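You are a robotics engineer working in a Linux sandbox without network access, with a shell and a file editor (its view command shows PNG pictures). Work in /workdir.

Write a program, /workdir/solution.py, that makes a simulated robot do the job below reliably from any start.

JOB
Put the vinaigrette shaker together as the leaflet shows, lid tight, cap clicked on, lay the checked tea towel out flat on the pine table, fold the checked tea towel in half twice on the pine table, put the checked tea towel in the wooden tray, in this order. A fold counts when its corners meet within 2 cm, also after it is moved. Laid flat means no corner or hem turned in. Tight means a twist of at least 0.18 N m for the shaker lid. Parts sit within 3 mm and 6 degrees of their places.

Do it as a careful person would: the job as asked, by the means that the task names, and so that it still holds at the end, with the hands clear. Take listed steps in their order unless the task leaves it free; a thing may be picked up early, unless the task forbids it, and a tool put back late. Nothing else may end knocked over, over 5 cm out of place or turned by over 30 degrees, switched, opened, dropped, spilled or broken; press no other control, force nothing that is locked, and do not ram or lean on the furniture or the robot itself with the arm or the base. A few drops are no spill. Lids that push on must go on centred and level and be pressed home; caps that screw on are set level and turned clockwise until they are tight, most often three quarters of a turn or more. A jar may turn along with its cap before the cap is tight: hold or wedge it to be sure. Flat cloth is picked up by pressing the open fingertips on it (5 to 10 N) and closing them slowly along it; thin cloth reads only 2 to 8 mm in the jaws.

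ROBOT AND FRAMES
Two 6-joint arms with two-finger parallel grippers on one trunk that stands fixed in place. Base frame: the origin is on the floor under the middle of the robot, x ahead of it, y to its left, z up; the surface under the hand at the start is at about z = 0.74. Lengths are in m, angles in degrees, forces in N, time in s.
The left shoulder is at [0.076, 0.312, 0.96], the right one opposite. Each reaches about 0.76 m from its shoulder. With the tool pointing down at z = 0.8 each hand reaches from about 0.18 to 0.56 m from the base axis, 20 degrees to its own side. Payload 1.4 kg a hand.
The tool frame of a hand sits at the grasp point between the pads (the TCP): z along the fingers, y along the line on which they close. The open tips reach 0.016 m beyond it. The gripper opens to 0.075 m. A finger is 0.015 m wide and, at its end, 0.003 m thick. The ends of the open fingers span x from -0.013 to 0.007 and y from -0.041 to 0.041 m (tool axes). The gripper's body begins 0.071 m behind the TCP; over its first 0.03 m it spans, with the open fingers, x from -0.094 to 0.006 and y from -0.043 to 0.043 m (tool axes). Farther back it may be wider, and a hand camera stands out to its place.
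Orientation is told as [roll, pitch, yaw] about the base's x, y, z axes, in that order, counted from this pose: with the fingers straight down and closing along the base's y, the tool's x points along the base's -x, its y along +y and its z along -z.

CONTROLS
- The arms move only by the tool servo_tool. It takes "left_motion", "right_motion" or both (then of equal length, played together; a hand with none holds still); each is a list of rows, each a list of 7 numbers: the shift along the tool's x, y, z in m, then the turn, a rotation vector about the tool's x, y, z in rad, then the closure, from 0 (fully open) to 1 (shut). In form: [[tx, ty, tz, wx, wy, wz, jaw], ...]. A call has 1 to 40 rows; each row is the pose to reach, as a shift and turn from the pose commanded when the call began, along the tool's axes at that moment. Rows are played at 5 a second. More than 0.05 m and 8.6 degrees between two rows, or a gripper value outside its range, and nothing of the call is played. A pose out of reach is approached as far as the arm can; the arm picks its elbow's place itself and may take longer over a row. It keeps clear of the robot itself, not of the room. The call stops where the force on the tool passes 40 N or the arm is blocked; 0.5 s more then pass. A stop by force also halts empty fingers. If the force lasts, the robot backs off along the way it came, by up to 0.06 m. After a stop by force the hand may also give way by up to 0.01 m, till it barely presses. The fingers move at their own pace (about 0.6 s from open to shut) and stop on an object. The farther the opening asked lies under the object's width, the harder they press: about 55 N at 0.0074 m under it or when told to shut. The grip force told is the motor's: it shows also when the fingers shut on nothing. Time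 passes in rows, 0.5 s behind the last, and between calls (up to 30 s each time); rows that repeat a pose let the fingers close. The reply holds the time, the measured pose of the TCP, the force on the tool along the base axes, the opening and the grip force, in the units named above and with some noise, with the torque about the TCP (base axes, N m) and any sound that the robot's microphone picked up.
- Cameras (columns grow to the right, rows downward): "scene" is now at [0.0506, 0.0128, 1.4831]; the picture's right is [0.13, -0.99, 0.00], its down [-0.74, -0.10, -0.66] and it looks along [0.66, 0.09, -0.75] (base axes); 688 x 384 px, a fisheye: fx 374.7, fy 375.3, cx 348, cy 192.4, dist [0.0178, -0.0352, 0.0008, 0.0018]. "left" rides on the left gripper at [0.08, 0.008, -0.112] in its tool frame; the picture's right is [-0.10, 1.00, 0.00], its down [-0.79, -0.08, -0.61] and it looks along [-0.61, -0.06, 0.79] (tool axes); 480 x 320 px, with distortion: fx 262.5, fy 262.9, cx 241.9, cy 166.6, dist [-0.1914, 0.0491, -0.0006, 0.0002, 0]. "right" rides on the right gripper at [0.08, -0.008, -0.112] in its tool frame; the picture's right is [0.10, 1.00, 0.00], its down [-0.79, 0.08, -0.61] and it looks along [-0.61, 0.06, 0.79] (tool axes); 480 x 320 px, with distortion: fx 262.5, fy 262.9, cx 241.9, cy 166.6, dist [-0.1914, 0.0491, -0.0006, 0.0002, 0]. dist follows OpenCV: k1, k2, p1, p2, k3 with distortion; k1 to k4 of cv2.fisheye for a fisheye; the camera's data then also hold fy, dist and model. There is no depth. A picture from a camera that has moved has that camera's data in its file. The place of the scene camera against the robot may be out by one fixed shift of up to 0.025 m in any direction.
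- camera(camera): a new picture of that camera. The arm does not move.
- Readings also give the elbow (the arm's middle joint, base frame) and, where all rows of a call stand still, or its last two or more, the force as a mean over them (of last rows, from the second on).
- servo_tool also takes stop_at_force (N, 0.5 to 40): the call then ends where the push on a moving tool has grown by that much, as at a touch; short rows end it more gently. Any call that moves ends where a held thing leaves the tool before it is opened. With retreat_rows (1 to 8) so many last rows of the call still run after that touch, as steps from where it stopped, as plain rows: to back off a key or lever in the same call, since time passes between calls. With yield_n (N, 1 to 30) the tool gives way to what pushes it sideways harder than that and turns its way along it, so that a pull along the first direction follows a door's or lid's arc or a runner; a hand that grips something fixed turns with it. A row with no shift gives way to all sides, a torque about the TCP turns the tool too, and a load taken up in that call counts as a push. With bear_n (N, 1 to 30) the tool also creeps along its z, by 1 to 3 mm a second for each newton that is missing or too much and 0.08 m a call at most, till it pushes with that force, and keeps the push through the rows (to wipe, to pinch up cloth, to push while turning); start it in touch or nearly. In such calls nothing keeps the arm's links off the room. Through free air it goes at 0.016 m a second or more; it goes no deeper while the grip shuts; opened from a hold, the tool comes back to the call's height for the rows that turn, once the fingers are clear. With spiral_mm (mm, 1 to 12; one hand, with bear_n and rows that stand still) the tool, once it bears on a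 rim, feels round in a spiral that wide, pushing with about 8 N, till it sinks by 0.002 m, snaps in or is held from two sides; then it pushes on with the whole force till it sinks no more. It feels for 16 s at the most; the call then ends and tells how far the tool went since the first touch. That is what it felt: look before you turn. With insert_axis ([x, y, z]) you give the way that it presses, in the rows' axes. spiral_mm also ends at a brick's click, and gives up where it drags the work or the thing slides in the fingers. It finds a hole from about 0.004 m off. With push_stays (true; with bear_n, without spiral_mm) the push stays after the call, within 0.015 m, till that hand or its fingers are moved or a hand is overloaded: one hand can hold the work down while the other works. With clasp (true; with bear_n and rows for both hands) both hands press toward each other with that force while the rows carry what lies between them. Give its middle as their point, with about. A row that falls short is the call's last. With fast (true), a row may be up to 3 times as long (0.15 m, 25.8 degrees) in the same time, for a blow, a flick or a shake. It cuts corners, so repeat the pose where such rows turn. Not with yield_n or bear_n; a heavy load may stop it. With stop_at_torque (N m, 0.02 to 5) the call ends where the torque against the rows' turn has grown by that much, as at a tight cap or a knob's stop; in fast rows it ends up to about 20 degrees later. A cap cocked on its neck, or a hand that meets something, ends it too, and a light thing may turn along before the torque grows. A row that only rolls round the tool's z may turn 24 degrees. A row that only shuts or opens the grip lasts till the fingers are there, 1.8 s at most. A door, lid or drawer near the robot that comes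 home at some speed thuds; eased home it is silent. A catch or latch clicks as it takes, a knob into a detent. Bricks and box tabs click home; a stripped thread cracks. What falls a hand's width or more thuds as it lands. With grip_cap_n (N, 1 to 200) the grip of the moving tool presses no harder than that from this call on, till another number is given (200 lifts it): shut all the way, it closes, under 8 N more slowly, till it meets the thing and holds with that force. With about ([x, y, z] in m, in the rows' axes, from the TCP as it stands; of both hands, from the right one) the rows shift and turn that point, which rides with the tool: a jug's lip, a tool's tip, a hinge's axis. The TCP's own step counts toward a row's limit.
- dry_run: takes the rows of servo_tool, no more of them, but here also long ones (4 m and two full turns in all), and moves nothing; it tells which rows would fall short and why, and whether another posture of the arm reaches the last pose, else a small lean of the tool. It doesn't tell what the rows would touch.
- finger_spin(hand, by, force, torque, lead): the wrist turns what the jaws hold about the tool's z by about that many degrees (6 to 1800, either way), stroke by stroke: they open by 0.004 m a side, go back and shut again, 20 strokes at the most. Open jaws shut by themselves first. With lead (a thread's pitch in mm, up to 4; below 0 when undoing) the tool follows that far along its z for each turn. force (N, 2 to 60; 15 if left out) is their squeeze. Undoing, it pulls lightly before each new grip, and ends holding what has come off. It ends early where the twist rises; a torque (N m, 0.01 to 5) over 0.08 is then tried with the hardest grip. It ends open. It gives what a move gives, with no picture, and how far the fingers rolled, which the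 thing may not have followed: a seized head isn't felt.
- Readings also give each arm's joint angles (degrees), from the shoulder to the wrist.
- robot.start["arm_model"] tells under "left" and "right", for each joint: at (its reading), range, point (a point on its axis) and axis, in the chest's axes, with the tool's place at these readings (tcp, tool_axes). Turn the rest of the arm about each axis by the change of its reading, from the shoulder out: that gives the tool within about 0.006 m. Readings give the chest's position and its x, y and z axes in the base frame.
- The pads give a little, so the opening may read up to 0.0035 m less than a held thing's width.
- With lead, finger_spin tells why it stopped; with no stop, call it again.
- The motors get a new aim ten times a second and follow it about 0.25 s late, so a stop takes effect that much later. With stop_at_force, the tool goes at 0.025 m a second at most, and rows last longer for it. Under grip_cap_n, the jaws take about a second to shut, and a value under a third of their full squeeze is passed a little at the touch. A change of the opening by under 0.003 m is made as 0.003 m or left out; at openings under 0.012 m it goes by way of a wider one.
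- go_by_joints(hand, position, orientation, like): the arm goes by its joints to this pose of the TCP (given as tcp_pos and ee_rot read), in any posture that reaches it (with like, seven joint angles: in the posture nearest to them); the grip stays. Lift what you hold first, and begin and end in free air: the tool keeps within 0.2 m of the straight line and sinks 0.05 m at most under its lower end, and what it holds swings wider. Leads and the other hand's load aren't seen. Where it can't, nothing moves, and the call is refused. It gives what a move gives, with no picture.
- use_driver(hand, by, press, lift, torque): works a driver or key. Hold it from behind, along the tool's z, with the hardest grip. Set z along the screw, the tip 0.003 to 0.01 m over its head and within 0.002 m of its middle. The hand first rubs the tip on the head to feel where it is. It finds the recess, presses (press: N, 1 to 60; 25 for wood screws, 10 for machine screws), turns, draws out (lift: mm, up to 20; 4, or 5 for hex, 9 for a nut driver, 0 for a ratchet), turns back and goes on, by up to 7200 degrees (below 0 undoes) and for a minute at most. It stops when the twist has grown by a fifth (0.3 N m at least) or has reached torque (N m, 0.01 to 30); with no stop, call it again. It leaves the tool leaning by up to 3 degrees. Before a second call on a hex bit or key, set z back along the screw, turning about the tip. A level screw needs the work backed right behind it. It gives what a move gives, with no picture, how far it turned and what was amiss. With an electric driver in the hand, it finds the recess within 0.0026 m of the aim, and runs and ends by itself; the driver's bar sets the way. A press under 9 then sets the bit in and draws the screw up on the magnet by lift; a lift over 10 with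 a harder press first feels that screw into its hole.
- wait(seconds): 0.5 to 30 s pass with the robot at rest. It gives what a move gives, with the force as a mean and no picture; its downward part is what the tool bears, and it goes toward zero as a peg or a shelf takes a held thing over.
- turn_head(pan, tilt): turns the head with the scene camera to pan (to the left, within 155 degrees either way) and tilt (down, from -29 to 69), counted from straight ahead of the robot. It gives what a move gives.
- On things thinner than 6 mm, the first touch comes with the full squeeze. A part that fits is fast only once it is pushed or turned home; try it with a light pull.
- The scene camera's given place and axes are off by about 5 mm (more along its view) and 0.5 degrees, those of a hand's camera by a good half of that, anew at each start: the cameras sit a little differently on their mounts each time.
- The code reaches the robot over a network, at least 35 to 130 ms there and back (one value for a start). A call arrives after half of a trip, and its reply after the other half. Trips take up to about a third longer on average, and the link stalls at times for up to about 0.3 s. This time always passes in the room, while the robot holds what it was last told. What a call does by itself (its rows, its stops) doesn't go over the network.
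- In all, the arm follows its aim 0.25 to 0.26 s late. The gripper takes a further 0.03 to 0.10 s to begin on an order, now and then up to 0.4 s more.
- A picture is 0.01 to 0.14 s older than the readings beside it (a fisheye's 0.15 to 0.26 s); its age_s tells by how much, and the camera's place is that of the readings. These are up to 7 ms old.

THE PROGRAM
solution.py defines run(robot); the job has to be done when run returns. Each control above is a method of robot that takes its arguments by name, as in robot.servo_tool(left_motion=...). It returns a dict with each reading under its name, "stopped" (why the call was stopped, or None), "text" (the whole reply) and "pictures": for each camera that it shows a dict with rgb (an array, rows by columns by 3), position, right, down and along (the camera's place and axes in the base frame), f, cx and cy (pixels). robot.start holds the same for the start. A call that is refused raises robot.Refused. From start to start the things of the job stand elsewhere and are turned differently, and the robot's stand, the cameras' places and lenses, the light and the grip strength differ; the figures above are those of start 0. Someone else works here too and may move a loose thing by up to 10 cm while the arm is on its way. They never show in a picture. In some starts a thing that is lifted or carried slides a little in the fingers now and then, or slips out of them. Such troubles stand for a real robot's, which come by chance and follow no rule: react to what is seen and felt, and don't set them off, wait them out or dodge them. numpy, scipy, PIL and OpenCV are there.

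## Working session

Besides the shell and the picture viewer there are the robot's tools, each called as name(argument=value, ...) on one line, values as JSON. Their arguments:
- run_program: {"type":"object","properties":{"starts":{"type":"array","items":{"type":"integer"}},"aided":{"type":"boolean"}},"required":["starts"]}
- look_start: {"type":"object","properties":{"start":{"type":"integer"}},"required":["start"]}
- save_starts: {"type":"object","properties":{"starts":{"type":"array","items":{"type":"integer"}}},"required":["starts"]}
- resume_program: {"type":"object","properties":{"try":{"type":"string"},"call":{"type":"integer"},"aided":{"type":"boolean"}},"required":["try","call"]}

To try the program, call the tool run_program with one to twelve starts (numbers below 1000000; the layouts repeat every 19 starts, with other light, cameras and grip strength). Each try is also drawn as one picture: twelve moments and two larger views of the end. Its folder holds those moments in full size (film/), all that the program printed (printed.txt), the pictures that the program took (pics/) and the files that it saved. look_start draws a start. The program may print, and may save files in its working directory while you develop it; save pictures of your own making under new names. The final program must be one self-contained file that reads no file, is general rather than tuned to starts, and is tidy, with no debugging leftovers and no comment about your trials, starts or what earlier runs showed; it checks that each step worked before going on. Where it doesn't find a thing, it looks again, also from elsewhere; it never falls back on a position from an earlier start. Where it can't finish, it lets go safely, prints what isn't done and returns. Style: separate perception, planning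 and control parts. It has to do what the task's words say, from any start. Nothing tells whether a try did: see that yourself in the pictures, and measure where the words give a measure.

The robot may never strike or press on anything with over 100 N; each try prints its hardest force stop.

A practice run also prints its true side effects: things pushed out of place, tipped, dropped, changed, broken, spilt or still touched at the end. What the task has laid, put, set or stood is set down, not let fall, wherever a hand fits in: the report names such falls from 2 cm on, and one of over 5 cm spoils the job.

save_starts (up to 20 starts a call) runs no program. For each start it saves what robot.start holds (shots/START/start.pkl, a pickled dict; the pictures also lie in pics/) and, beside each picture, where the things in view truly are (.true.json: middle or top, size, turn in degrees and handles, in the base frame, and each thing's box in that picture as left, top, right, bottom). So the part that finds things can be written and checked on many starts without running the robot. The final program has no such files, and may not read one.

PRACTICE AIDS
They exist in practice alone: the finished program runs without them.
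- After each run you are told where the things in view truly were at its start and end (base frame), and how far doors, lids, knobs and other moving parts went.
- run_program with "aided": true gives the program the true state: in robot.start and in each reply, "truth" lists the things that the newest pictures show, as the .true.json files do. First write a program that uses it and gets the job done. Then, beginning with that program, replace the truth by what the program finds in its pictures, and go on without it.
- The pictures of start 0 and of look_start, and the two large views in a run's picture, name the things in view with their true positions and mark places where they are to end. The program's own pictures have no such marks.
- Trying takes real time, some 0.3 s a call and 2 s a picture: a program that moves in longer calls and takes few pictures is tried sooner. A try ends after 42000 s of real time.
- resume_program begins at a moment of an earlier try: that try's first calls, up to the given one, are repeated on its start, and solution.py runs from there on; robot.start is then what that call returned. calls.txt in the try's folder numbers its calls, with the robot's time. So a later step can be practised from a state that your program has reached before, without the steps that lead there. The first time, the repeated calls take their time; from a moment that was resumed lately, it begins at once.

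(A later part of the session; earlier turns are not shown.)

```bash
cd /workdir/dev && cat src/30_planning.py src/32_cloth_planning.py
```

```text
# ======================================================================================
# Planning
# ======================================================================================

WIDEST = 0.075
OVERHEAD = 0.935
PLATFORM_FRONT, PLATFORM_TOP = 0.137, 0.89


def box_points(x, y, z):
    """Points all over the faces of a box, given its three ranges."""
    points = np.stack(np.meshgrid(*(np.linspace(*span, int((span[1] - span[0]) / 0.012) + 2) for span in (x, y, z))), -1)
    inner = np.zeros(points.shape[:3], bool)
    inner[1:-1, 1:-1, 1:-1] = True
    return points[~inner]


BODY_POINTS = np.vstack([box_points((-0.095, 0.012), (-0.08, 0.08), (-0.16, -0.066)),
                         box_points((0.02, 0.095), (-0.022, 0.022), (-0.14, -0.097))])


def gripper_points(gap):
    """Points on the gripper, in the tool frame. Each finger is a wedge that widens backward."""
    fingers = []
    for z in np.arange(0.016, -0.066, -0.008):
        back = np.interp(z, (-0.065, -0.022, 0, 0.016), (-0.09, -0.04, -0.02, -0.009))
        for x in np.linspace(back, 0.006, int(-back / 0.009) + 2):
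            fingers += [(x, side * (gap / 2 + out), z) for side in (-1, 1) for out in (0, 0.003 + 0.28 * (0.016 - z))]
    return np.vstack([fingers, BODY_POINTS])


def platform_gap(points):
    return np.maximum(points[:, 0] - PLATFORM_FRONT, points[:, 2] - PLATFORM_TOP).min()


class Room:
    """What a gripper has to keep clear of."""

    def __init__(self, layout, parts, heap=True):
        heights = layout.heights * (layout.heights > BOARD_HEIGHT)
        if heap:
            depth = WORKTOP.cell * ndimage.distance_transform_edt(layout.heap)
            heights = np.maximum(heights, np.minimum(2 * depth, 0.075))
        self.layout = layout
        points = np.vstack([WORKTOP.points(TABLE + heights)[heights > 0]] + [part.surface() for part in parts])
        self.tree, self.plan = cKDTree(points), cKDTree(points[:, :2])

    def distance(self, points):
        """How far the nearest of the points is from anything but the table, up to 3 cm."""
        return min(self.tree.query(points, distance_upper_bound=0.03)[0].min(), platform_gap(points), 0.03)

    def clearance(self, pose, gap):
        """The same for a gripper. Its fingertips may come near the table, the rest of it not."""
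        local = gripper_points(gap)
        points = pose.to_base(local)
        over = points[:, 2] - TABLE - BOARD_HEIGHT * (self.layout.board.distance(points) < 0)
        return min(self.distance(points), (over + 0.008 * (local[:, 2] > -0.01)).min())

    def elbow_room(self, places):
        """The level distance of places from the nearest thing."""
        return self.plan.query(np.asarray(places)[..., :2])[0]


def body_gap(arm, q):
    """How much room the arm has before the robot keeps it from its own platform and trunk."""
    x, y, z = arm.chain.balls(q).T
    beyond = np.array([[x - 0.181, z - 0.854], [x, abs(y) - 0.2]])
    return (np.linalg.norm(np.maximum(beyond, 0), axis=1) - Chain.RADII).min()


def arm_gap(arms, poses):
    """The room between the two arms at {arm: Pose}; an arm that is not named stays where it is."""
    postures = {arm: arm.joints_for(poses[arm]) if arm in poses else arm.goal for arm in arms}
    balls = [arm.chain.balls(q) for arm, q in postures.items()]
    hands = [arm.chain.forward(q).to_base(BODY_POINTS[::3]) for arm, q in postures.items()]
    return min((norm(balls[0][:, None] - balls[1]) - Chain.RADII[:, None] - Chain.RADII).min(),
               cKDTree(hands[0]).query(hands[1], distance_upper_bound=0.1)[0].min())


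def leant_into_reach(arm, pose, margin=5, about=None):
    """The pose, leant about its TCP or another point no more than it takes for the arm to reach it; or None."""
    side = np.cross(heading(arm.outward(pose.p)), UP)
    for lean in sorted(range(-39, 121, 3), key=abs):
        leant = pose.turned(rotation(side * lean), pose.p if about is None else about)
        if arm.margin(leant) > margin:
            return leant
    return None


def reaching(arm, point, yaw=None, lean=0.0):
    """A pose at a point, as near to this yaw and outward lean as the arm can do."""
    out = arm.outward(point)
    yaw = out if yaw is None else out + np.clip(wrap(yaw - out), -100, 100)
    pose = leant_into_reach(arm, Pose(vec(point), tool_axes(yaw, lean, out)))
    if pose is None:
        raise Trouble(f"the {arm.name} arm does not reach {np.round(point, 2)}")
    return pose


def overhead(arm, pose, height=OVERHEAD):
    """The pose, raised to a height at which the hand passes over everything."""
    raised = Pose(at_height(pose.p, max(pose.p[2], height)), pose.R)
    return leant_into_reach(arm, raised) or reaching(arm, raised.p)


def parking(arm):
    return Pose(vec(0.2, 0.5 * arm.side, 1.0), tool_axes(40 * arm.side, 10))


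def board_viewpoints(arm, board):
    """Poses, high over the parts, from which a hand's camera sees the board in varied ways."""
    x, y = board.centre
    if arm.side > 0:
        places = [(0.24, y + 0.02, 0.94, 0), (x - 0.02, y + 0.09, 0.94, -80), (0.44, y - 0.02, 0.95, -110),
                  (x - 0.02, y - 0.09, 0.94, 75), (0.26, y - 0.17, 0.97, 40), (0.40, y - 0.2, 0.96, 70)]
    else:
        places = [(0.23, y - 0.17, 0.96, 25), (0.26, y - 0.24, 0.94, 65), (0.36, y - 0.20, 0.95, 95),
                  (0.42, y - 0.27, 0.93, 125), (0.34, y - 0.36, 0.98, 90)]
    return [reaching(arm, vec(point), yaw) for *point, yaw in places]


def tray_viewpoints(arm, tray):
    x, y = tray.centre
    places = [(x + 0.02, y - 0.02, 0.95, 40), (x + 0.09, y, 0.96, -10), (x, y - 0.03, 0.95, -95)]
    return [reaching(arm, vec(point), yaw) for *point, yaw in places]


def search_viewpoints(arm, board, wide):
    """Poses from which the camera covers where the parts may be; `wide` gives other ones."""
    y = board.centre[1]
    if wide:
        places = [(0.3, y + 0.16, 1.0, 30), (0.48, y + 0.1, 0.97, -60), (0.5, y - 0.1, 0.97, 0),
                  (0.42, y - 0.27, 0.97, -30), (0.27, y - 0.25, 0.97, -100), (0.27, y - 0.05, 0.97, 60)]
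    else:
        places = [(0.3, y + 0.05, 0.97, -60), (0.47, y, 0.96, -20), (0.45, y - 0.17, 0.96, -40), (0.3, y - 0.17, 0.97, 30)]
    return [reaching(arm, vec(point), yaw) for *point, yaw in places]


def close_viewpoints(arm, part, room):
    """Two poses from which the camera sees a part from close by and from different sides."""
    point = vec(np.clip(part.middle[0], 0.26, 0.5), part.middle[1], max(part.surface()[:, 2].max() + 0.07, 0.86))
    poses = []
    for turn in (-45, 45):
        choices = [reaching(arm, point + UP * rise, arm.outward(point) + turn) for rise in (0, 0.04, 0.08)]
        poses.append(next((pose for pose in choices if room.clearance(pose, WIDEST) > 0.025), choices[-1]))
    return poses


@dataclass
class Grasp:
    """How a kind of part is taken: the TCP's height over its foot, and the squeeze."""
    height: float
    force: float


GRASPS = {BOTTLE: Grasp(0.105, 35), STRAINER: Grasp(0.0245, 20), LID: Grasp(0.02, 45), CAP: Grasp(0.02, 40),
          SHAKER: Grasp(LID_SEAT + 0.02, 45)}


def gap_for(kind):
    return min(2 * kind.radius + 0.022, WIDEST)


def awkwardness(arm, pose, room, gap, rise=0.04):
    """The cost of a pose that is come at from above; infinite where it can't be used."""
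    poses = (pose, pose.raised(rise))
    margin = min(arm.margin(each) for each in poses)
    clearance = min(room.clearance(each, gap) for each in poses) if margin > 3 else 0
    if clearance < 0.005:
        return math.inf
    q = arm.joints_for(pose)
    spare = body_gap(arm, q)
    if spare < -0.004:
        return math.inf
    return 3 * max(1 - margin / 15, 0) + 4 * max(1 - clearance / 0.02, 0) + 6 * max(1 - spare / 0.03, 0) + abs(q[5]) / 120


def best(options):
    """The choice of the cheapest (cost, choice), or None if none can be used."""
    cost, choice = min(options, key=lambda option: option[0], default=(math.inf, None))
    return choice if cost < math.inf else None


def spun(pose, angle):
    return Pose(pose.p, pose.R @ rotation(UP * angle))


def plan_grasp(arm, part, room):
    """The tool's pose for taking a part that stands or leans, or None."""
    options, gap = [], gap_for(part.kind)
    for lean, spin in itertools.product((0, -10, 10, -20, 20, 30), range(0, 360, 15)):
        tips = Pose(UP * (GRASPS[part.kind].height - 0.01), tool_axes(0, lean))
        pose = spun(part.pose, spin).then(tips.backed(0.01))
        options.append((awkwardness(arm, pose, room, gap) + abs(lean) / 8 + 8 * abs(pose.R[2, 1]), pose))
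    return best(options)


def plan_placing(arm, grip, goal, room, roll=None):
    """The tool's pose that puts a part, held at `grip` in the tool frame, in the place of `goal`.

    The part is round, so the tool may be anywhere about its axis: by choice at this wrist roll.
    """
    options = []
    for spin in range(0, 360, 5):
        pose = spun(goal.pose, spin).then(grip.inverse())
        cost = awkwardness(arm, pose, room, gap_for(goal.kind))
        if roll is not None and cost < math.inf:
            cost += abs(arm.joints_for(pose)[5] - roll) / 8
        options.append((cost, pose))
    return best(options)


def free_places(arm, room, radius, clear):
    """Level places, in easy reach, for a foot of this radius, with their costs: `clear` off all else is best."""
    layout = room.layout
    points = Grid((0.27, 0.52), (-0.15, 0.55), 0.01).points(TABLE).reshape(-1, 3)
    edge, space = layout.board.distance(points), room.elbow_room(points)
    points[edge < 0, 2] += BOARD_HEIGHT
    reach = norm((points - arm.chain.base)[:, :2])
    usable = (abs(edge) > radius + 0.012) & (space > radius + 0.025) & (reach < 0.42) & (reach > 0.26)
    usable &= layout.at(points, grown(layout.bare, -22)) > 0
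    costs = 40 * np.maximum(clear - space, 0) + 8 * abs(reach - 0.34)
    return points[usable], costs[usable]


def plan_site(arm, room, bottle):
    """Where to stand the bottle for the work: on the pine by choice, where its rim shows best."""
    points, costs = free_places(arm, room, BOTTLE.radius, 0.11)
    left_of_board = points[:, 1] > room.layout.board.centre[1]
    costs = costs + 0.7 * (points[:, 2] > TABLE) + 0.7 * left_of_board + 2 * norm((points - bottle.middle)[:, :2])
    return best(zip(costs, points))


def plan_stand(arm, room):
    """Where the shaker is to end: beyond the board from where the towel will lie."""
    points, costs = free_places(arm, room, BOTTLE.radius, 0.11)
    return best(zip(costs + 20 * abs(room.layout.board.centre[1] + 0.13 - points[:, 1]), points))


def standing(kind, foot):
    return Part(kind, Pose(vec(foot), np.eye(3)))


def lying_grasps(bottle, pitches, height):
    """Tool poses across a lying bottle; at a positive pitch the fingers point toward its foot."""
    for pitch, side in itertools.product(pitches, (0, 180)):
        way = bearing(-bottle.axis)
        yield pitch, Pose(bottle.at(height), tool_axes(way + side, pitch, way))


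def plan_raising(arm, bottle, site, room):
    """A grasp on the lying bottle with which it can be stood on the site, or None."""
    options = []
    for pitch, pose in lying_grasps(bottle, range(30, 61, 10), 0.07):
        cost = awkwardness(arm, pose, room, WIDEST)
        if cost < math.inf and plan_placing(arm, pose.inverse().then(bottle.pose), standing(BOTTLE, site), room):
            options.append((cost + abs(pitch - 50) / 20, pose))
    return best(options)


def plan_relaying(arm, bottle, site, room):
    """A grasp on the lying bottle, and the tool's pose that lays it where it can be raised."""
    grasps = sorted(((awkwardness(arm, pose, room, WIDEST) + abs(pitch) / 25, pose)
                     for pitch, pose in lying_grasps(bottle, range(-40, 41, 10), 0.06)), key=lambda option: option[0])
    points, costs = free_places(arm, room, 0.045, 0.1)
    for (cost, grasp), point in itertools.product(grasps[:3], points[np.argsort(costs)][:60:6]):
        for turn in (90, -90, 120, -120, 150, -150, 180) if cost < math.inf else ():
            turned = rotation(UP * (arm.outward(point) + turn - bearing(bottle.axis)))
            shift = point + UP * BOTTLE.radius - bottle.middle
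            pose, laid = (each.turned(turned, bottle.middle).shifted(shift) for each in (grasp, bottle.pose))
            laid = Part(BOTTLE, laid)
            level = len({room.layout.board.distance(laid.at(height)) < 0.005 for height in (0, 0.06, 0.12)}) == 1
            if (level and room.distance(laid.surface()) > 0.015 and awkwardness(arm, pose, room, WIDEST) < 4
                    and plan_raising(arm, laid, site, room)):
                return grasp, pose
    return None


STROKE, THREAD_PITCH = 105, 0.004
MEETING = vec(0.36, 0.22, 0.99)


def screwing_grasp(arm, point):
    """The pose at a point from which the wrist has its whole stroke to turn clockwise."""
    return reaching(arm, point, arm.outward(point) + STROKE)


def screwing(arm, centre, angle):
    """The poses that turn what the tool holds clockwise about an upright, as far as the arm can."""
    poses = []
    for turned in np.linspace(0, angle, math.ceil(abs(angle) / 5) + 1)[1:]:
        pose = arm.target.turned(rotation(-UP * turned), centre).raised(-THREAD_PITCH * max(turned, 0) / 360)
        if arm.margin(pose) < 3:
            break
        poses.append(pose)
    return poses


def bottle_hold(arm, shaker):
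    """The level pose in which this arm holds the bottle that hangs from its lid."""
    point = shaker.at(0.025)
    return Pose(point, tool_axes(arm.outward(point), 90))


TIPS = vec(-0.001, 0, 0.016)
USUAL_TOWEL = (0.34, 0.48)


def plan_spread(layout, size=USUAL_TOWEL):
    """Where the towel is to lie, with a long hem toward the robot: off the tray, and off the board if it can be."""
    options, paper = [], cKDTree(WORKTOP.points(0)[layout.leaflet][:, :2])
    tray, board = (slab.outline(0.02)[0] for slab in (layout.tray, layout.board))
    for y, yaw in itertools.product(np.arange(-0.25, 0.1, 0.005), range(-8, 9, 2)):
        near = 0.217 + size[1] / 2 * abs(heading(yaw)[1])
        spread = Slab(vec(near + size[0] / 2, y), yaw, size)
        wants = (3 * (0.03 - spread.distance(tray).min()), 0.025 - spread.distance(board).min(),
                 2 * (0.08 - paper.query(spread.outline(0.03)[0])[0].min()))
        options.append((np.square(np.maximum(wants, 0)).sum() + (yaw / 300) ** 2 + (y / 30) ** 2, spread))
    return best(options)


def room_beyond(layout, spread):
    """How far from the middle of its place, away from the robot, the towel may hang without touching the leaflet."""
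    paper = (WORKTOP.points(0)[layout.leaflet][:, :2] - spread.centre) @ spread.axes.T
    ahead = paper[abs(paper[:, 1]) < spread.size[1] / 2 + 0.02, 0]
    return min(ahead.min(initial=1.0) - 0.015, 0.615 - spread.centre[0])


def tips_at(point, axes):
    """The tool's pose in which the fingertips stand on a point."""
    return Pose(point - axes @ TIPS + UP * 0.007 * abs(axes[2, 0]), axes)


def yaw_of(pose):
    """The yaw that a tool would have if it were swung to point down."""
    return bearing(-(rotation_between(pose.R[:, 2], -UP) @ pose.R[:, 0]))


def holding(arm, point, yaw, lean=0.0):
    """A pose with the fingertips at a point, or as near to it as the arm gets. Far out, the hand leans more."""
    out = arm.outward(point)
    axes = tool_axes(out + np.clip(wrap(yaw - out), -105, 105), max(lean, np.interp(point[0], (0.45, 0.55), (0, 20))), out)
    for shift, tilt in itertools.product(sorted(np.arange(-0.05, 0.051, 0.01), key=abs), range(0, 41, 8)):
        tips, tilted = point + heading(out) * shift, rotation((0, tilt, 0)) @ axes
        pose = leant_into_reach(arm, Pose(tips - tilted @ TIPS, tilted), about=tips)
        if pose and body_gap(arm, arm.joints_for(pose)) > 0.004 and platform_gap(pose.to_base(BODY_POINTS)) > 0.008:
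            return pose
    raise Trouble(f"the {arm.name} arm does not reach {np.round(point, 2)}")


def swinging(start, end, share):
    """A pose between two others, such that the fingertips go straight."""
    axes = start.toward(end, share).R
    return Pose(start.to_base(TIPS) * (1 - share) + end.to_base(TIPS) * share - axes @ TIPS, axes)


def plan_carry(arms, tracks, least_lean=0):
    """The poses along {arm: [(point, yaw)]}, with the hands leant apart as far as the arms need."""
    @functools.cache
    def route(arm, lean):
        return [holding(arm, point, yaw, lean) for point, yaw in tracks[arm]]

    options = []
    for leans in sorted(itertools.product(range(least_lean, 46, 15), repeat=len(tracks)), key=sum):
        with contextlib.suppress(Trouble):
            routes = {arm: route(arm, lean) for arm, lean in zip(tracks, leans)}
            gap = min(arm_gap(arms, dict(zip(routes, poses))) for poses in zip(*routes.values()))
            options.append((-min(gap, 0.025), routes))
            if gap > 0.025:
                break
    if not options:
        raise Trouble("the towel cannot be carried that way")
    trace("carry", leans, gap)  #DBG
    return {arm: [swinging(arm.target, poses[0], share) for share in (0.25, 0.5, 0.75)] + poses
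            for arm, poses in best(options).items()}


def plan_pinch(arms, arm, point, yaws, room, gap):
    """A pose with both fingertips level on a point, at one of the yaws, a list of (cost, yaw); or None."""
    options, point = [], at_height(point, TABLE + BOARD_HEIGHT * (room.layout.board.distance(point) < gap / 3))
    for (cost, yaw), pitch in itertools.product(yaws, (0, 8, -8, 16, -16, 24, -24, 32, -32, 40, -40)):
        pose = tips_at(point, tool_axes(yaw, pitch))
        cost += abs(pitch) / 16 + awkwardness(arm, pose, room, gap)
        if cost < math.inf:
            spare = min(arm_gap(arms, {arm: each}) for each in (pose, pose.raised(0.04)))
            options.append((cost + 8 * max(1 - spare / 0.04, 0) if spare > 0.005 else math.inf, pose))
    return best(options)


def astride(corner, facing=None):
    """The yaws at which the fingers stand on either side of a corner; by choice with the camera
    over the cloth if `facing` is true, and on the other side if it is false."""
    inward = bearing(corner.inward)
    return [(abs(turn) / 12 + 6 * (facing is not None and facing != (side == 180)), inward + side + turn)
            for side in (0, 180) for turn in (0, 15, -15, 30, -30, 45, -45)]


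def laying(length):
    """The (distance, z) stations of a hand that lays hanging cloth of this length down without slack."""
    shares = ((0, 1.1), (0.07, 0.9), (0.27, 0.8), (0.54, 0.63), (0.82, 0.38), (0.97, 0.17))
    return [(ahead * length, TABLE + height * length) for ahead, height in shares]


def arch(start, end):
    """The way of a corner that is turned over like a page: half a circle."""
    middle, radius = (start + end) / 2, norm(end - start) / 2
    return [middle + (start - middle) * heading(angle)[0] + UP * 0.93 * radius * heading(angle)[1]
            for angle in range(30, 181, 15)]
```

```bash
cd /workdir/dev && cat src/40_control.py src/50_job.py src/60_towel.py
```

```text
# ======================================================================================
# Control
# ======================================================================================

class Arm:
    """One arm: its calibration, its last reading, and the aim that its servo holds."""

    def __init__(self, name, start):
        self.name = name
        self.side = 1 if name == "left" else -1
        self.chain = Chain(self.side)
        self.errors = np.zeros(9)
        self.read(start)
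        self.rated_mount = self.chain.forward(self.q).inverse().then(camera_pose(start["pictures"][name]))
        self.mount = self.rated_mount
        self.aim, self.goal = self.q.copy(), self.q.copy()
        self.course = np.zeros(6)
        self.trim = np.zeros((2, 6))
        self.unsure = np.ones(6, bool)
        self.gap = self.opening
        self.load = np.zeros(3)

    def read(self, reply):
        axes = Rotation.from_euler("xyz", reply[self.name + "_ee_rot"], degrees=True).as_matrix()
        self.q = self.chain.inverse(Pose(vec(reply[self.name + "_tcp_pos"]), axes @ FINGERS_DOWN))
        self.force = vec(reply.get(self.name + "_mean force", reply[self.name + "_force"]))
        self.torque = vec(reply[self.name + "_torque"])
        self.opening = reply[self.name + "_opening"]

    @property
    def pose(self):
        return self.chain.true_pose(self.q, self.errors)

    @property
    def target(self):
        """The pose that the arm was last sent to."""
        return self.chain.true_pose(self.goal, self.errors)

    def joints_for(self, pose):
        return self.chain.reading_for(pose, self.errors)

    def margin(self, pose):
        return self.chain.margin(self.joints_for(pose))

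    def outward(self, point):
        """The bearing of a point from this arm's base."""
        return bearing(point - self.chain.base)

    def lead(self, q, course):
        """What the aim has to be ahead by for joints that move the way of `course`."""
        trim = np.where(course > 0, self.trim[0], self.trim[1])
        return course * self.chain.play(q) + abs(course) * trim

    def learn(self, run_in):
        """After a move through free air, takes in how far the joints really trailed."""
        moved = (run_in * self.course > 0.5) & (abs(self.course) > 0.99)
        miss = np.where(moved, self.aim - self.q - self.lead(self.q, self.course), 0)
        astray = self.unsure | (abs(miss) > 1)
        self.aim = self.aim - np.where(astray, miss, 0)
        for row, way in enumerate((self.course > 0, self.course < 0)):
            self.trim[row] = np.clip(self.trim[row] + np.where(way & ~astray, 0.7 * miss, 0), -1, 1)
        self.unsure &= ~moved

    def lose_aim(self):
        """The robot has set a new aim by itself: it is guessed from the force on the tool."""
        self.aim = self.q + self.chain.deflection(self.q, -self.force * (norm(self.force) > 4))
        self.goal = self.q.copy()
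        self.course, self.load = np.zeros(6), np.zeros(3)
        self.unsure[:] = True


@dataclass
class Step:
    """One row for one arm: joint angles, the opening, and the force that the tool pushes with."""
    q: np.ndarray
    gap: float
    push: np.ndarray


class Rig:
    """Moves the arms to true poses and takes pictures with true camera poses."""

    ROW_SHIFT, ROW_TURN = 0.048, 8.3

    def __init__(self, robot):
        self.robot = robot
        self.left, self.right = self.arms = Arm("left", robot.start), Arm("right", robot.start)
        self.scene_error = np.zeros(6)
        self.sounds = []
        RIG[0] = self  #DBG

    def other(self, arm):
        return self.left if arm is self.right else self.right

    def call(self, name, **arguments):
        reply = getattr(self.robot, name)(**arguments)
        for arm in self.arms:
            arm.read(reply)
        self.sounds += [line for line in reply["text"].splitlines() if line.startswith("heard")]
        return reply

    def look(self, arm=None):
        """A picture by this arm's camera, or by the scene camera."""
        name = arm.name if arm else "scene"
        picture = self.robot.camera(camera=name)["pictures"][name]
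        if arm is None:
            return View(picture, corrected(camera_pose(picture), self.scene_error))
        arm.q = arm.chain.inverse(camera_pose(picture).then(arm.rated_mount.inverse()))
        return View(picture, arm.pose.then(arm.mount), arm.q, arm.pose)

    def play(self, tracks, hold=2, free=True, **options):
        """Plays tracks of equal length, {arm: [Step]}. Tells whether a stop asked for in `options` came."""
        rows = {arm: self._rows(arm, steps + steps[-1:] * hold) for arm, steps in tracks.items()}
        rows = self._refined(rows)
        count = len(next(iter(rows.values()))) - 1
        for first in range(0, count, 40):
            batch = {arm: track[first:first + 41] for arm, track in rows.items()}
            motions = {arm.name + "_motion": self._relative(arm, track) for arm, track in batch.items()}
            for arm, track in batch.items():
                arm.aim, arm.course, step = track[-1]
                arm.goal, arm.gap, arm.load = step.q, step.gap, step.push
            if self._servo(list(batch), motions, options):
                return True
            for arm, track in batch.items():
                if "bear_n" in options:
                    arm.lose_aim()
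                elif free and hold and first + 40 >= count and not arm.load.any() and norm(arm.force) < 4:
                    arm.learn(arm.goal - track[max(len(track) - hold - 5, 0)][2].q)
        return False

    def _servo(self, arms, motions, options):
        reply = self.call("servo_tool", **motions, **options)
        stopped = reply["stopped"]
        if stopped or "out of reach" in reply["text"]:
            for arm in arms:
                arm.lose_aim()
        if max(map(float, re.findall(r"short by ([\d.]+) m", reply["text"])), default=0) > 0.012:
            raise Trouble("the arm fell short of its way")
        if stopped and "left the tool" in stopped:
            raise Dropped(stopped)
        if stopped and not {"stop_at_force", "stop_at_torque"} & set(options):
            raise Trouble(f"the arm was stopped: {stopped}")
        return bool(stopped)

    @staticmethod
    def _rows(arm, steps):
        """The aims that make the soft, sticky joints pass through the steps."""
        rows, course, last = [(arm.aim, arm.course, Step(arm.goal, arm.gap, arm.load))], arm.course, arm.goal
        for step in steps:
            course = np.clip(course + (step.q - last) / 0.06, -1, 1)
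            last = step.q
            aim = step.q + arm.lead(step.q, course) + arm.chain.deflection(step.q, step.push)
            rows.append((np.clip(aim, Chain.LOW + 0.5, Chain.HIGH - 0.5), course, step))
        return rows

    def _refined(self, rows):
        """Splits rows that are longer than the servo takes."""
        parts = 1
        for arm, track in rows.items():
            poses = [arm.chain.forward(row[0]) for row in track]
            sizes = [max(norm(b.p - a.p) / self.ROW_SHIFT, norm(rotvec_of(a.R.T @ b.R)) / self.ROW_TURN)
                     for a, b in zip(poses, poses[1:])]
            parts = np.maximum(parts, np.ceil(sizes)).astype(int)
        return {arm: track[:1] + [(a[0] + (b[0] - a[0]) * k / n, b[1], b[2])
                                  for a, b, n in zip(track, track[1:], parts) for k in range(1, n + 1)]
                for arm, track in rows.items()}

    def _relative(self, arm, track):
        origin = arm.chain.forward(track[0][0]).inverse()
        rows = []
        for aim, _, step in track[1:]:
            pose = origin.then(arm.chain.forward(aim))
            closure = min(max(1 - step.gap / WIDEST, 0), 1)
            rows.append(vec(pose.p, np.radians(rotvec_of(pose.R)), closure).tolist())
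        return rows

    def follow(self, routes, pace=0.03, gap=None, push=None, least=1, **options):
        """Takes the arms together along {arm: [Pose]}, by their joints from pose to pose."""
        knots = {}
        for arm, poses in routes.items():
            joints = [arm.joints_for(pose) for pose in poses]
            if min(arm.chain.margin(q) for q in joints) < 0:
                raise Trouble(f"a pose is out of the {arm.name} arm's reach")
            knots[arm] = np.array([arm.goal] + joints)
        lengths = np.max([[self._length(arm, a, b, pace) for a, b in zip(q, q[1:])]
                          for arm, q in knots.items()], axis=0)
        marks = np.r_[0, np.cumsum(lengths + 1e-6)]
        count = max(least, math.ceil(marks[-1]) + (marks[-1] > 2))
        shares = np.arange(1, count + 1) / count
        places = marks[-1] * (shares - 0.06 * np.sin(2 * np.pi * shares))
        tracks = {}
        for arm, q in knots.items():
            joints = np.array([np.interp(places, marks, column) for column in q.T]).T
            end_gap = arm.gap if gap is None else gap
            end_push = np.zeros(3) if push is None else push[arm]
            tracks[arm] = [Step(row, arm.gap + (end_gap - arm.gap) * share, arm.load + (end_push - arm.load) * share)
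                           for row, share in zip(joints, shares)]
        return self.play(tracks, **options)

    @staticmethod
    def _length(arm, a, b, pace):
        """The number of rows that the way between two postures takes."""
        poses = [arm.chain.forward(a + (b - a) * share) for share in (0, 0.5, 1)]
        return sum(max(norm(v.p - u.p) / pace, norm(rotvec_of(u.R.T @ v.R)) / 5.8) for u, v in zip(poses, poses[1:]))

    def straight(self, goals, **options):
        """Takes the tools together in straight lines to {arm: Pose}."""
        count = max(math.ceil(max(norm(pose.p - arm.target.p) / 0.02, norm(rotvec_of(arm.target.R.T @ pose.R)) / 8))
                    for arm, pose in goals.items()) or 1
        return self.follow({arm: [arm.target.toward(pose, k / count) for k in range(1, count + 1)]
                            for arm, pose in goals.items()}, **options)

    def settle(self, goals, within=0.001, tries=6, way=-UP):
        """Works off what friction has left between the tools and {arm: Pose}, across `way`.

        Tiny moves stick and slip, so the joints back off and ease in again, from the side that
        suits a further move along `way`.
        """
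        for attempt in range(tries + 1):
            tracks = {}
            for arm, pose in goals.items():
                wanted, error = arm.joints_for(pose), pose.p - arm.pose.p
                if norm(error - 0.7 * way * (error @ way)) > within * (1 + attempt / 8) or abs(wanted - arm.q).max() > 1:
                    run_in = wanted - arm.joints_for(pose.shifted(-0.008 * way))
                    run_in = np.where(run_in < -0.1, -1, 1) * np.clip(abs(run_in), 0.8, 2)
                    tracks[arm] = [Step(wanted - run_in * share, arm.gap, np.zeros(3))
                                   for share in (1.0, 1.1, 1.1, 1.1, 1.03, 0.55, 0.22, 0.07, 0)]
            trace("settle", [round(1000 * norm((pose.p - arm.pose.p)[:2]), 1) for arm, pose in goals.items()], level=2)  #DBG
            if not tracks or attempt == tries:
                break
            self.play(tracks)

    def grip(self, arms, gap, rows=1, hold=2, **options):
        """Sets the opening while the arms keep their aims."""
        motions = {}
        for arm in arms:
            gaps = np.linspace(arm.gap, gap, rows + 1)[1:].tolist() + [gap] * hold
            motions[arm.name + "_motion"] = [[0.0] * 6 + [min(max(1 - g / WIDEST, 0), 1)] for g in gaps]
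            arm.gap = gap
        self._servo(arms, motions, options)

    def relax(self, *arms):
        """Stops pushing, where the tools are."""
        self.follow({arm: [arm.pose] for arm in arms}, least=3, free=False)

    def travel(self, arm, pose, height=OVERHEAD, **options):
        """Goes up, over everything at this height, and down to a pose; short ways stay as low as their ends."""
        if norm((pose.p - arm.target.p)[:2]) < 0.02:
            height = max(pose.p[2], arm.target.p[2])
        if arm.target.p[2] < height - 0.02:
            top = overhead(arm, arm.target, height)
            self.straight({arm: top}, hold=0)
        self.follow({arm: [overhead(arm, pose, height), pose]}, **options)


# ======================================================================================
# The job
# ======================================================================================

def park(rig, *arms):
    rig.follow({arm: [parking(arm)] for arm in arms or rig.arms}, pace=0.04, gap=WIDEST)


def calibrate(rig):
    """Calibrates arms and cameras. Returns the table's layout and the views of the board."""
    park(rig)
    rig.call("turn_head", pan=0, tilt=58)
    overview = rig.look()
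    board, tray = find_board(overview), find_tray(overview)
    if board is None or tray is None:
        raise Trouble("the board or the tray is not to be seen")
    fit = Calibration(rig.arms, board, tray)
    fit.add(None, overview, fit.BOARD, fit.TRAY)
    tours = {rig.right: [(pose, fit.TRAY) for pose in tray_viewpoints(rig.right, tray)], rig.left: []}
    for arm, tour in tours.items():
        for pose, slab in tour + [(pose, fit.BOARD) for pose in board_viewpoints(arm, board)]:
            rig.follow({arm: [pose]}, hold=3)
            fit.add(arm, rig.look(arm), slab)
        park(rig, arm)
    fit.solve((40, 25, 12, 6), [fit.BOARD])
    fit.solve((16, 10, 6, 3, 3), [fit.BOARD, fit.TRAY])
    trace("calibrated", fit.x.round(1), [fit.support(arm) for arm in (None, *rig.arms)])  #DBG
    keep("fit", rig.arms, board, tray)  #DBG
    rig.scene_error = fit.scene_error(fit.x)
    for arm in rig.arms:
        arm.errors, arm.mount = fit.errors(arm, fit.x), fit.mount(arm, fit.x)
    for shot in fit.shots:
        shot.view.pose = fit.camera(shot.arm, shot.view, fit.x)
    layout = Layout(overview, fit.slab(fit.BOARD, fit.x), fit.slab(fit.TRAY, fit.x))
    return layout, [shot.view for shot in fit.shots if fit.BOARD in shot.cues]


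INSET, PINCH_GAP = 0.018, 0.05


def fingertips(arm):
    return arm.pose.to_base(TIPS)


class ClothHandler:
    """Pinches, moves and lets go of cloth."""

    def __init__(self, rig, layout, parts):
        self.rig, self.layout = rig, layout
        self.room = Room(layout, parts, heap=False)
        self.grips, self.sag = {}, {arm: 0.0 for arm in rig.arms}

    def survey(self):
        return Cloth(self.rig.look(), self.layout)

    def plan(self, arm, point, yaws, gap=PINCH_GAP):
        pose = plan_pinch(self.rig.arms, arm, point, yaws, self.room, gap)
        if pose is None:
            raise Trouble(f"the {arm.name} hand cannot get at the towel")
        return pose

    def pose_at(self, arm, corner, facing, inset=INSET):
        return self.plan(arm, corner.tip + corner.inward * inset, astride(corner, facing))

    def close_look(self, arm, corner, facing):
        """The cloth about a corner, seen from just over it."""
        pose = self.pose_at(arm, corner, facing)
        self.rig.travel(arm, overhead(arm, pose, pose.p[2] + 0.06), hold=3, gap=WIDEST, grip_cap_n=200)
        return Cloth(self.rig.look(arm), self.layout, patch(corner.tip))

    def find_corner(self, arm, corner, facing):
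        seen = self.close_look(arm, corner, facing).corner_near(corner, 0.045)
        trace("corner", arm.name, corner.tip, seen and ((seen.tip - corner.tip) * 1000, seen.angle, angle_between(seen.inward, corner.inward)), towel_truth(seen or corner))  #DBG
        if seen is None:
            raise Trouble("a corner of the towel is not where it was")
        return seen

    def pinch_corner(self, arm, corner, facing, inset=INSET):
        pose = self.pose_at(arm, corner, facing, inset)
        if norm((pose.p - arm.target.p)[:2]) > 0.06:
            self.rig.travel(arm, overhead(arm, pose, pose.p[2] + 0.06), hold=0, gap=PINCH_GAP, grip_cap_n=200)
        self.pinch(arm, pose, bearing(corner.inward))

    def press_on(self, arm, pose, gap, force, within=0.0025):
        """Sets the open fingertips down at a pose. Returns that pose at the height where they came to rest."""
        rig, push = self.rig, 0.0
        rig.straight({arm: pose.raised(0.02)}, pace=0.015, gap=gap)
        rig.settle({arm: pose.raised(0.02)}, within=within)
        rig.straight({arm: pose.raised(0.004)}, pace=0.006, free=False)
        for _ in range(6):
            if arm.force[2] > force:
                break
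            push += np.clip(force + 1.5 - arm.force[2], 0, 4)
            rig.follow({arm: [pose.raised(0.004)]}, least=2, push={arm: -UP * push})
        trace("pressed", (arm.pose.p - pose.p) * 1000, arm.force[2], push)  #DBG
        self.sag[arm] = arm.pose.p[2] - pose.p[2]
        return pose.raised(self.sag[arm])

    def pinch(self, arm, pose, inward, gap=PINCH_GAP, within=0.0025):
        """Gathers the cloth between the fingertips. Its turning is counted from the bearing `inward`."""
        pose = self.press_on(arm, pose, gap, 7, within)
        for _ in range(2):
            with contextlib.suppress(Dropped):
                self.rig.grip([arm], 0, rows=8, hold=3)
                break
        self.rig.straight({arm: pose.raised(0.015)}, pace=0.01)
        trace("pinched", arm.opening, round(yaw_of(arm.pose)), towel_held(arm))  #DBG
        self.grips[arm] = wrap(yaw_of(pose) - inward)
        self.check_grips()

    def check_grips(self):
        for arm in list(self.grips):
            if arm.opening < 0.0004:
                del self.grips[arm]
                raise Dropped(f"the {arm.name} hand has no hold on the towel")

    def carry(self, ways, pace=0.025, lean=0, **options):
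        """Takes the fingertips together along {arm: [(point, inward)]}, leaning as they must.

        `inward` is the bearing at which the cloth is to leave the fingers; None keeps it.
        """
        tracks = {}
        counts = np.max([np.ceil(norm(np.diff([arm.target.to_base(TIPS)] + [point for point, _ in way], axis=0)) / 0.04)
                         for arm, way in ways.items()], axis=0).astype(int)
        for arm, way in ways.items():
            here, yaw, tracks[arm] = arm.target.to_base(TIPS), yaw_of(arm.target), []
            for (point, inward), count in zip(way, np.maximum(counts, 1)):
                out = arm.outward(point)
                turn = 0 if inward is None else wrap(inward + self.grips[arm] - out) - wrap(yaw - out)
                tracks[arm] += [(here + (point - here) * share, yaw + turn * share) for share in np.arange(1, count + 1) / count]
                here, yaw = point, yaw + turn
        self.rig.follow(plan_carry(self.rig.arms, tracks, lean), pace=pace, **options)
        self.check_grips()

    def release(self, *arms, gap=0.04):
        for arm in arms:
            self.grips.pop(arm, None)
        self.rig.grip(arms, gap, rows=5, hold=3)
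        self.rig.straight({arm: overhead(arm, arm.target, arm.target.p[2] + 0.05) for arm in arms}, pace=0.012, hold=0)

    def withdraw(self, *arms):
        arms = arms or self.rig.arms
        self.rig.straight({arm: overhead(arm, arm.target.shifted(vec(0, 0.05 * arm.side, 0))) for arm in arms}, hold=0)
        park(self.rig, *arms)

    def low(self, point):
        """The place just over whatever lies about a point."""
        heights = ndimage.maximum_filter(self.layout.heights * ~self.layout.leaflet, 19)
        return at_height(point, TABLE + 0.012 + self.layout.at(point[None], heights)[0])


class TowelJob(ClothHandler):
    """Opens the towel out, folds it and puts it away."""

    def __init__(self, rig, layout, parts):
        super().__init__(rig, layout, parts)
        self.spread = plan_spread(layout)

    def abreast(self, stations, span, inward=90, **options):
        """Takes both hands, `span` apart, through (along, z) stations over the towel's place."""
        self.carry({arm: [(self.spread.at(along, arm.side * span / 2, z), self.spread.yaw - arm.side * inward)
                          for along, z in stations] for arm in self.rig.arms}, **options)

    def stretch(self, station, span, widest, inward=90):
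        """Moves the hands apart till the cloth holds them back. Returns its length between them."""
        self.abreast([station], span, inward)
        while span < widest:
            span += 0.014
            self.abreast([station], span, inward, free=False)
            apart = norm(fingertips(self.rig.left) - fingertips(self.rig.right))
            asked = norm(self.rig.left.target.to_base(TIPS) - self.rig.right.target.to_base(TIPS))
            trace("stretch", asked, apart, self.rig.right.force[1] - self.rig.left.force[1])  #DBG
            if asked - apart > 0.008:
                break
        trace("stretched", apart, towel_truth(self.rig.look() and None))  #DBG
        return apart

    def take_ends(self):
        """Hangs the towel from one hand and trails its lowest corner over the table for the other."""
        left, right = self.rig.arms
        far, aside = heading(0), heading(90)
        self.pinch_corner(right, replace(self.survey().tip_toward(far), inward=-far), True, inset=0.025)
        start, y = right.target.p, min(self.spread.centre[1] + 0.17, 0.07)
        self.carry({right: [(vec(start[0] - 0.04, start[1], 0.9), None), (vec(0.42, y - 0.04, 1.1), 200),
                            (vec(0.4, y, 1.38), 210)]}, hold=6)
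        self.carry({right: [(vec(0.4, y - 0.1, 1.31), 180), (vec(0.4, y - 0.3, 1.17), 140),
                            (vec(0.4, y - 0.52, 1.0), 110)]})
        tip = self.survey().tip_toward(aside)
        tip = self.close_look(left, tip, False).tip_toward(aside, tip.tip, 0.05) or tip
        trace("trailed", tip, towel_truth(tip))  #DBG
        self.pinch_corner(left, tip, False, inset=0.022)

    def lay_doubled(self, shortest):
        """Lays the towel, held at the ends of a diagonal, so that the other two corners point at the robot.

        Returns the view of it, and those corners by the hand that each is nearer to.
        """
        self.carry({arm: [(at_height(arm.target.p, max(arm.target.p[2], 0.9)), None)] for arm in self.rig.arms}, hold=0)
        self.abreast([(-0.04, 1.09)], shortest - 0.04, hold=0)
        span = self.stretch((-0.1, 1.09), shortest, 0.63) - 0.012
        self.abreast([(-0.14, 1.05), (-0.02, 0.95), (0.14, 0.82)], span)
        cloth = self.survey()
        flaps = {arm: cloth.corner_near(Corner(self.spread.at(-0.1, arm.side * 0.085), heading(self.spread.yaw)), 0.1)
                 for arm in self.rig.arms}
        trace("flaps", [c and (c.tip, round(c.angle), len(cloth.weave_at(c, 0.005).points), towel_truth(c)) for c in flaps.values()], towel_truth())  #DBG
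        if None in flaps.values() or flaps[self.rig.left] is flaps[self.rig.right]:
            raise Trouble("the towel's corners do not show")
        top = max(flaps, key=lambda arm: len(cloth.weave_at(flaps[arm], 0.005).points))
        return flaps, top

    def put_down(self, *arms):
        self.carry({arm: [(self.low(arm.target.to_base(TIPS)), None)] for arm in arms}, pace=0.015)
        self.release(*arms)

    def take_flaps(self, flaps, top):
        """Lets go of the doubled towel and takes it by its two flaps, the upper one first."""
        self.put_down(*self.rig.arms)
        self.withdraw(self.rig.other(top))
        self.pinch_corner(top, self.find_corner(top, flaps[top], False), False)
        self.carry({top: [(top.target.p + vec(0.04, 0.14 * top.side, 0.05), -30 * top.side)]})
        under = self.rig.other(top)
        self.pinch_corner(under, self.find_corner(under, flaps[under], False), False)

    def take_hem(self, flaps, top):
        """Changes one hand over to the upper flap, so that a long hem runs between the hands."""
        self.put_down(top)
        self.pinch_corner(top, self.find_corner(top, flaps[top], False), False)
        self.carry({top: [(top.target.p + vec(0.03, 0, 0.12), None)]}, hold=0)

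    def lay_from_hem(self):
        """Hangs the towel by the hem that is held and draws it out over the table, toward the robot."""
        span = self.stretch((0.07, 1.13), 0.41, 0.53, 45) - 0.004
        self.spread = plan_spread(self.layout, (0.72 * span, span + 0.01))
        far, near, drop = room_beyond(self.layout, self.spread), 0.012 - self.spread.size[0] / 2, self.spread.size[0]
        way = laying(drop)
        self.abreast([(far, way[0][1])], span, 45, hold=5)
        self.abreast([(max(far - ahead, near), z) for ahead, z in way[1:]] + [(near, TABLE + 0.012)], span, 45)
        self.release(*self.rig.arms)
        self.withdraw()
```

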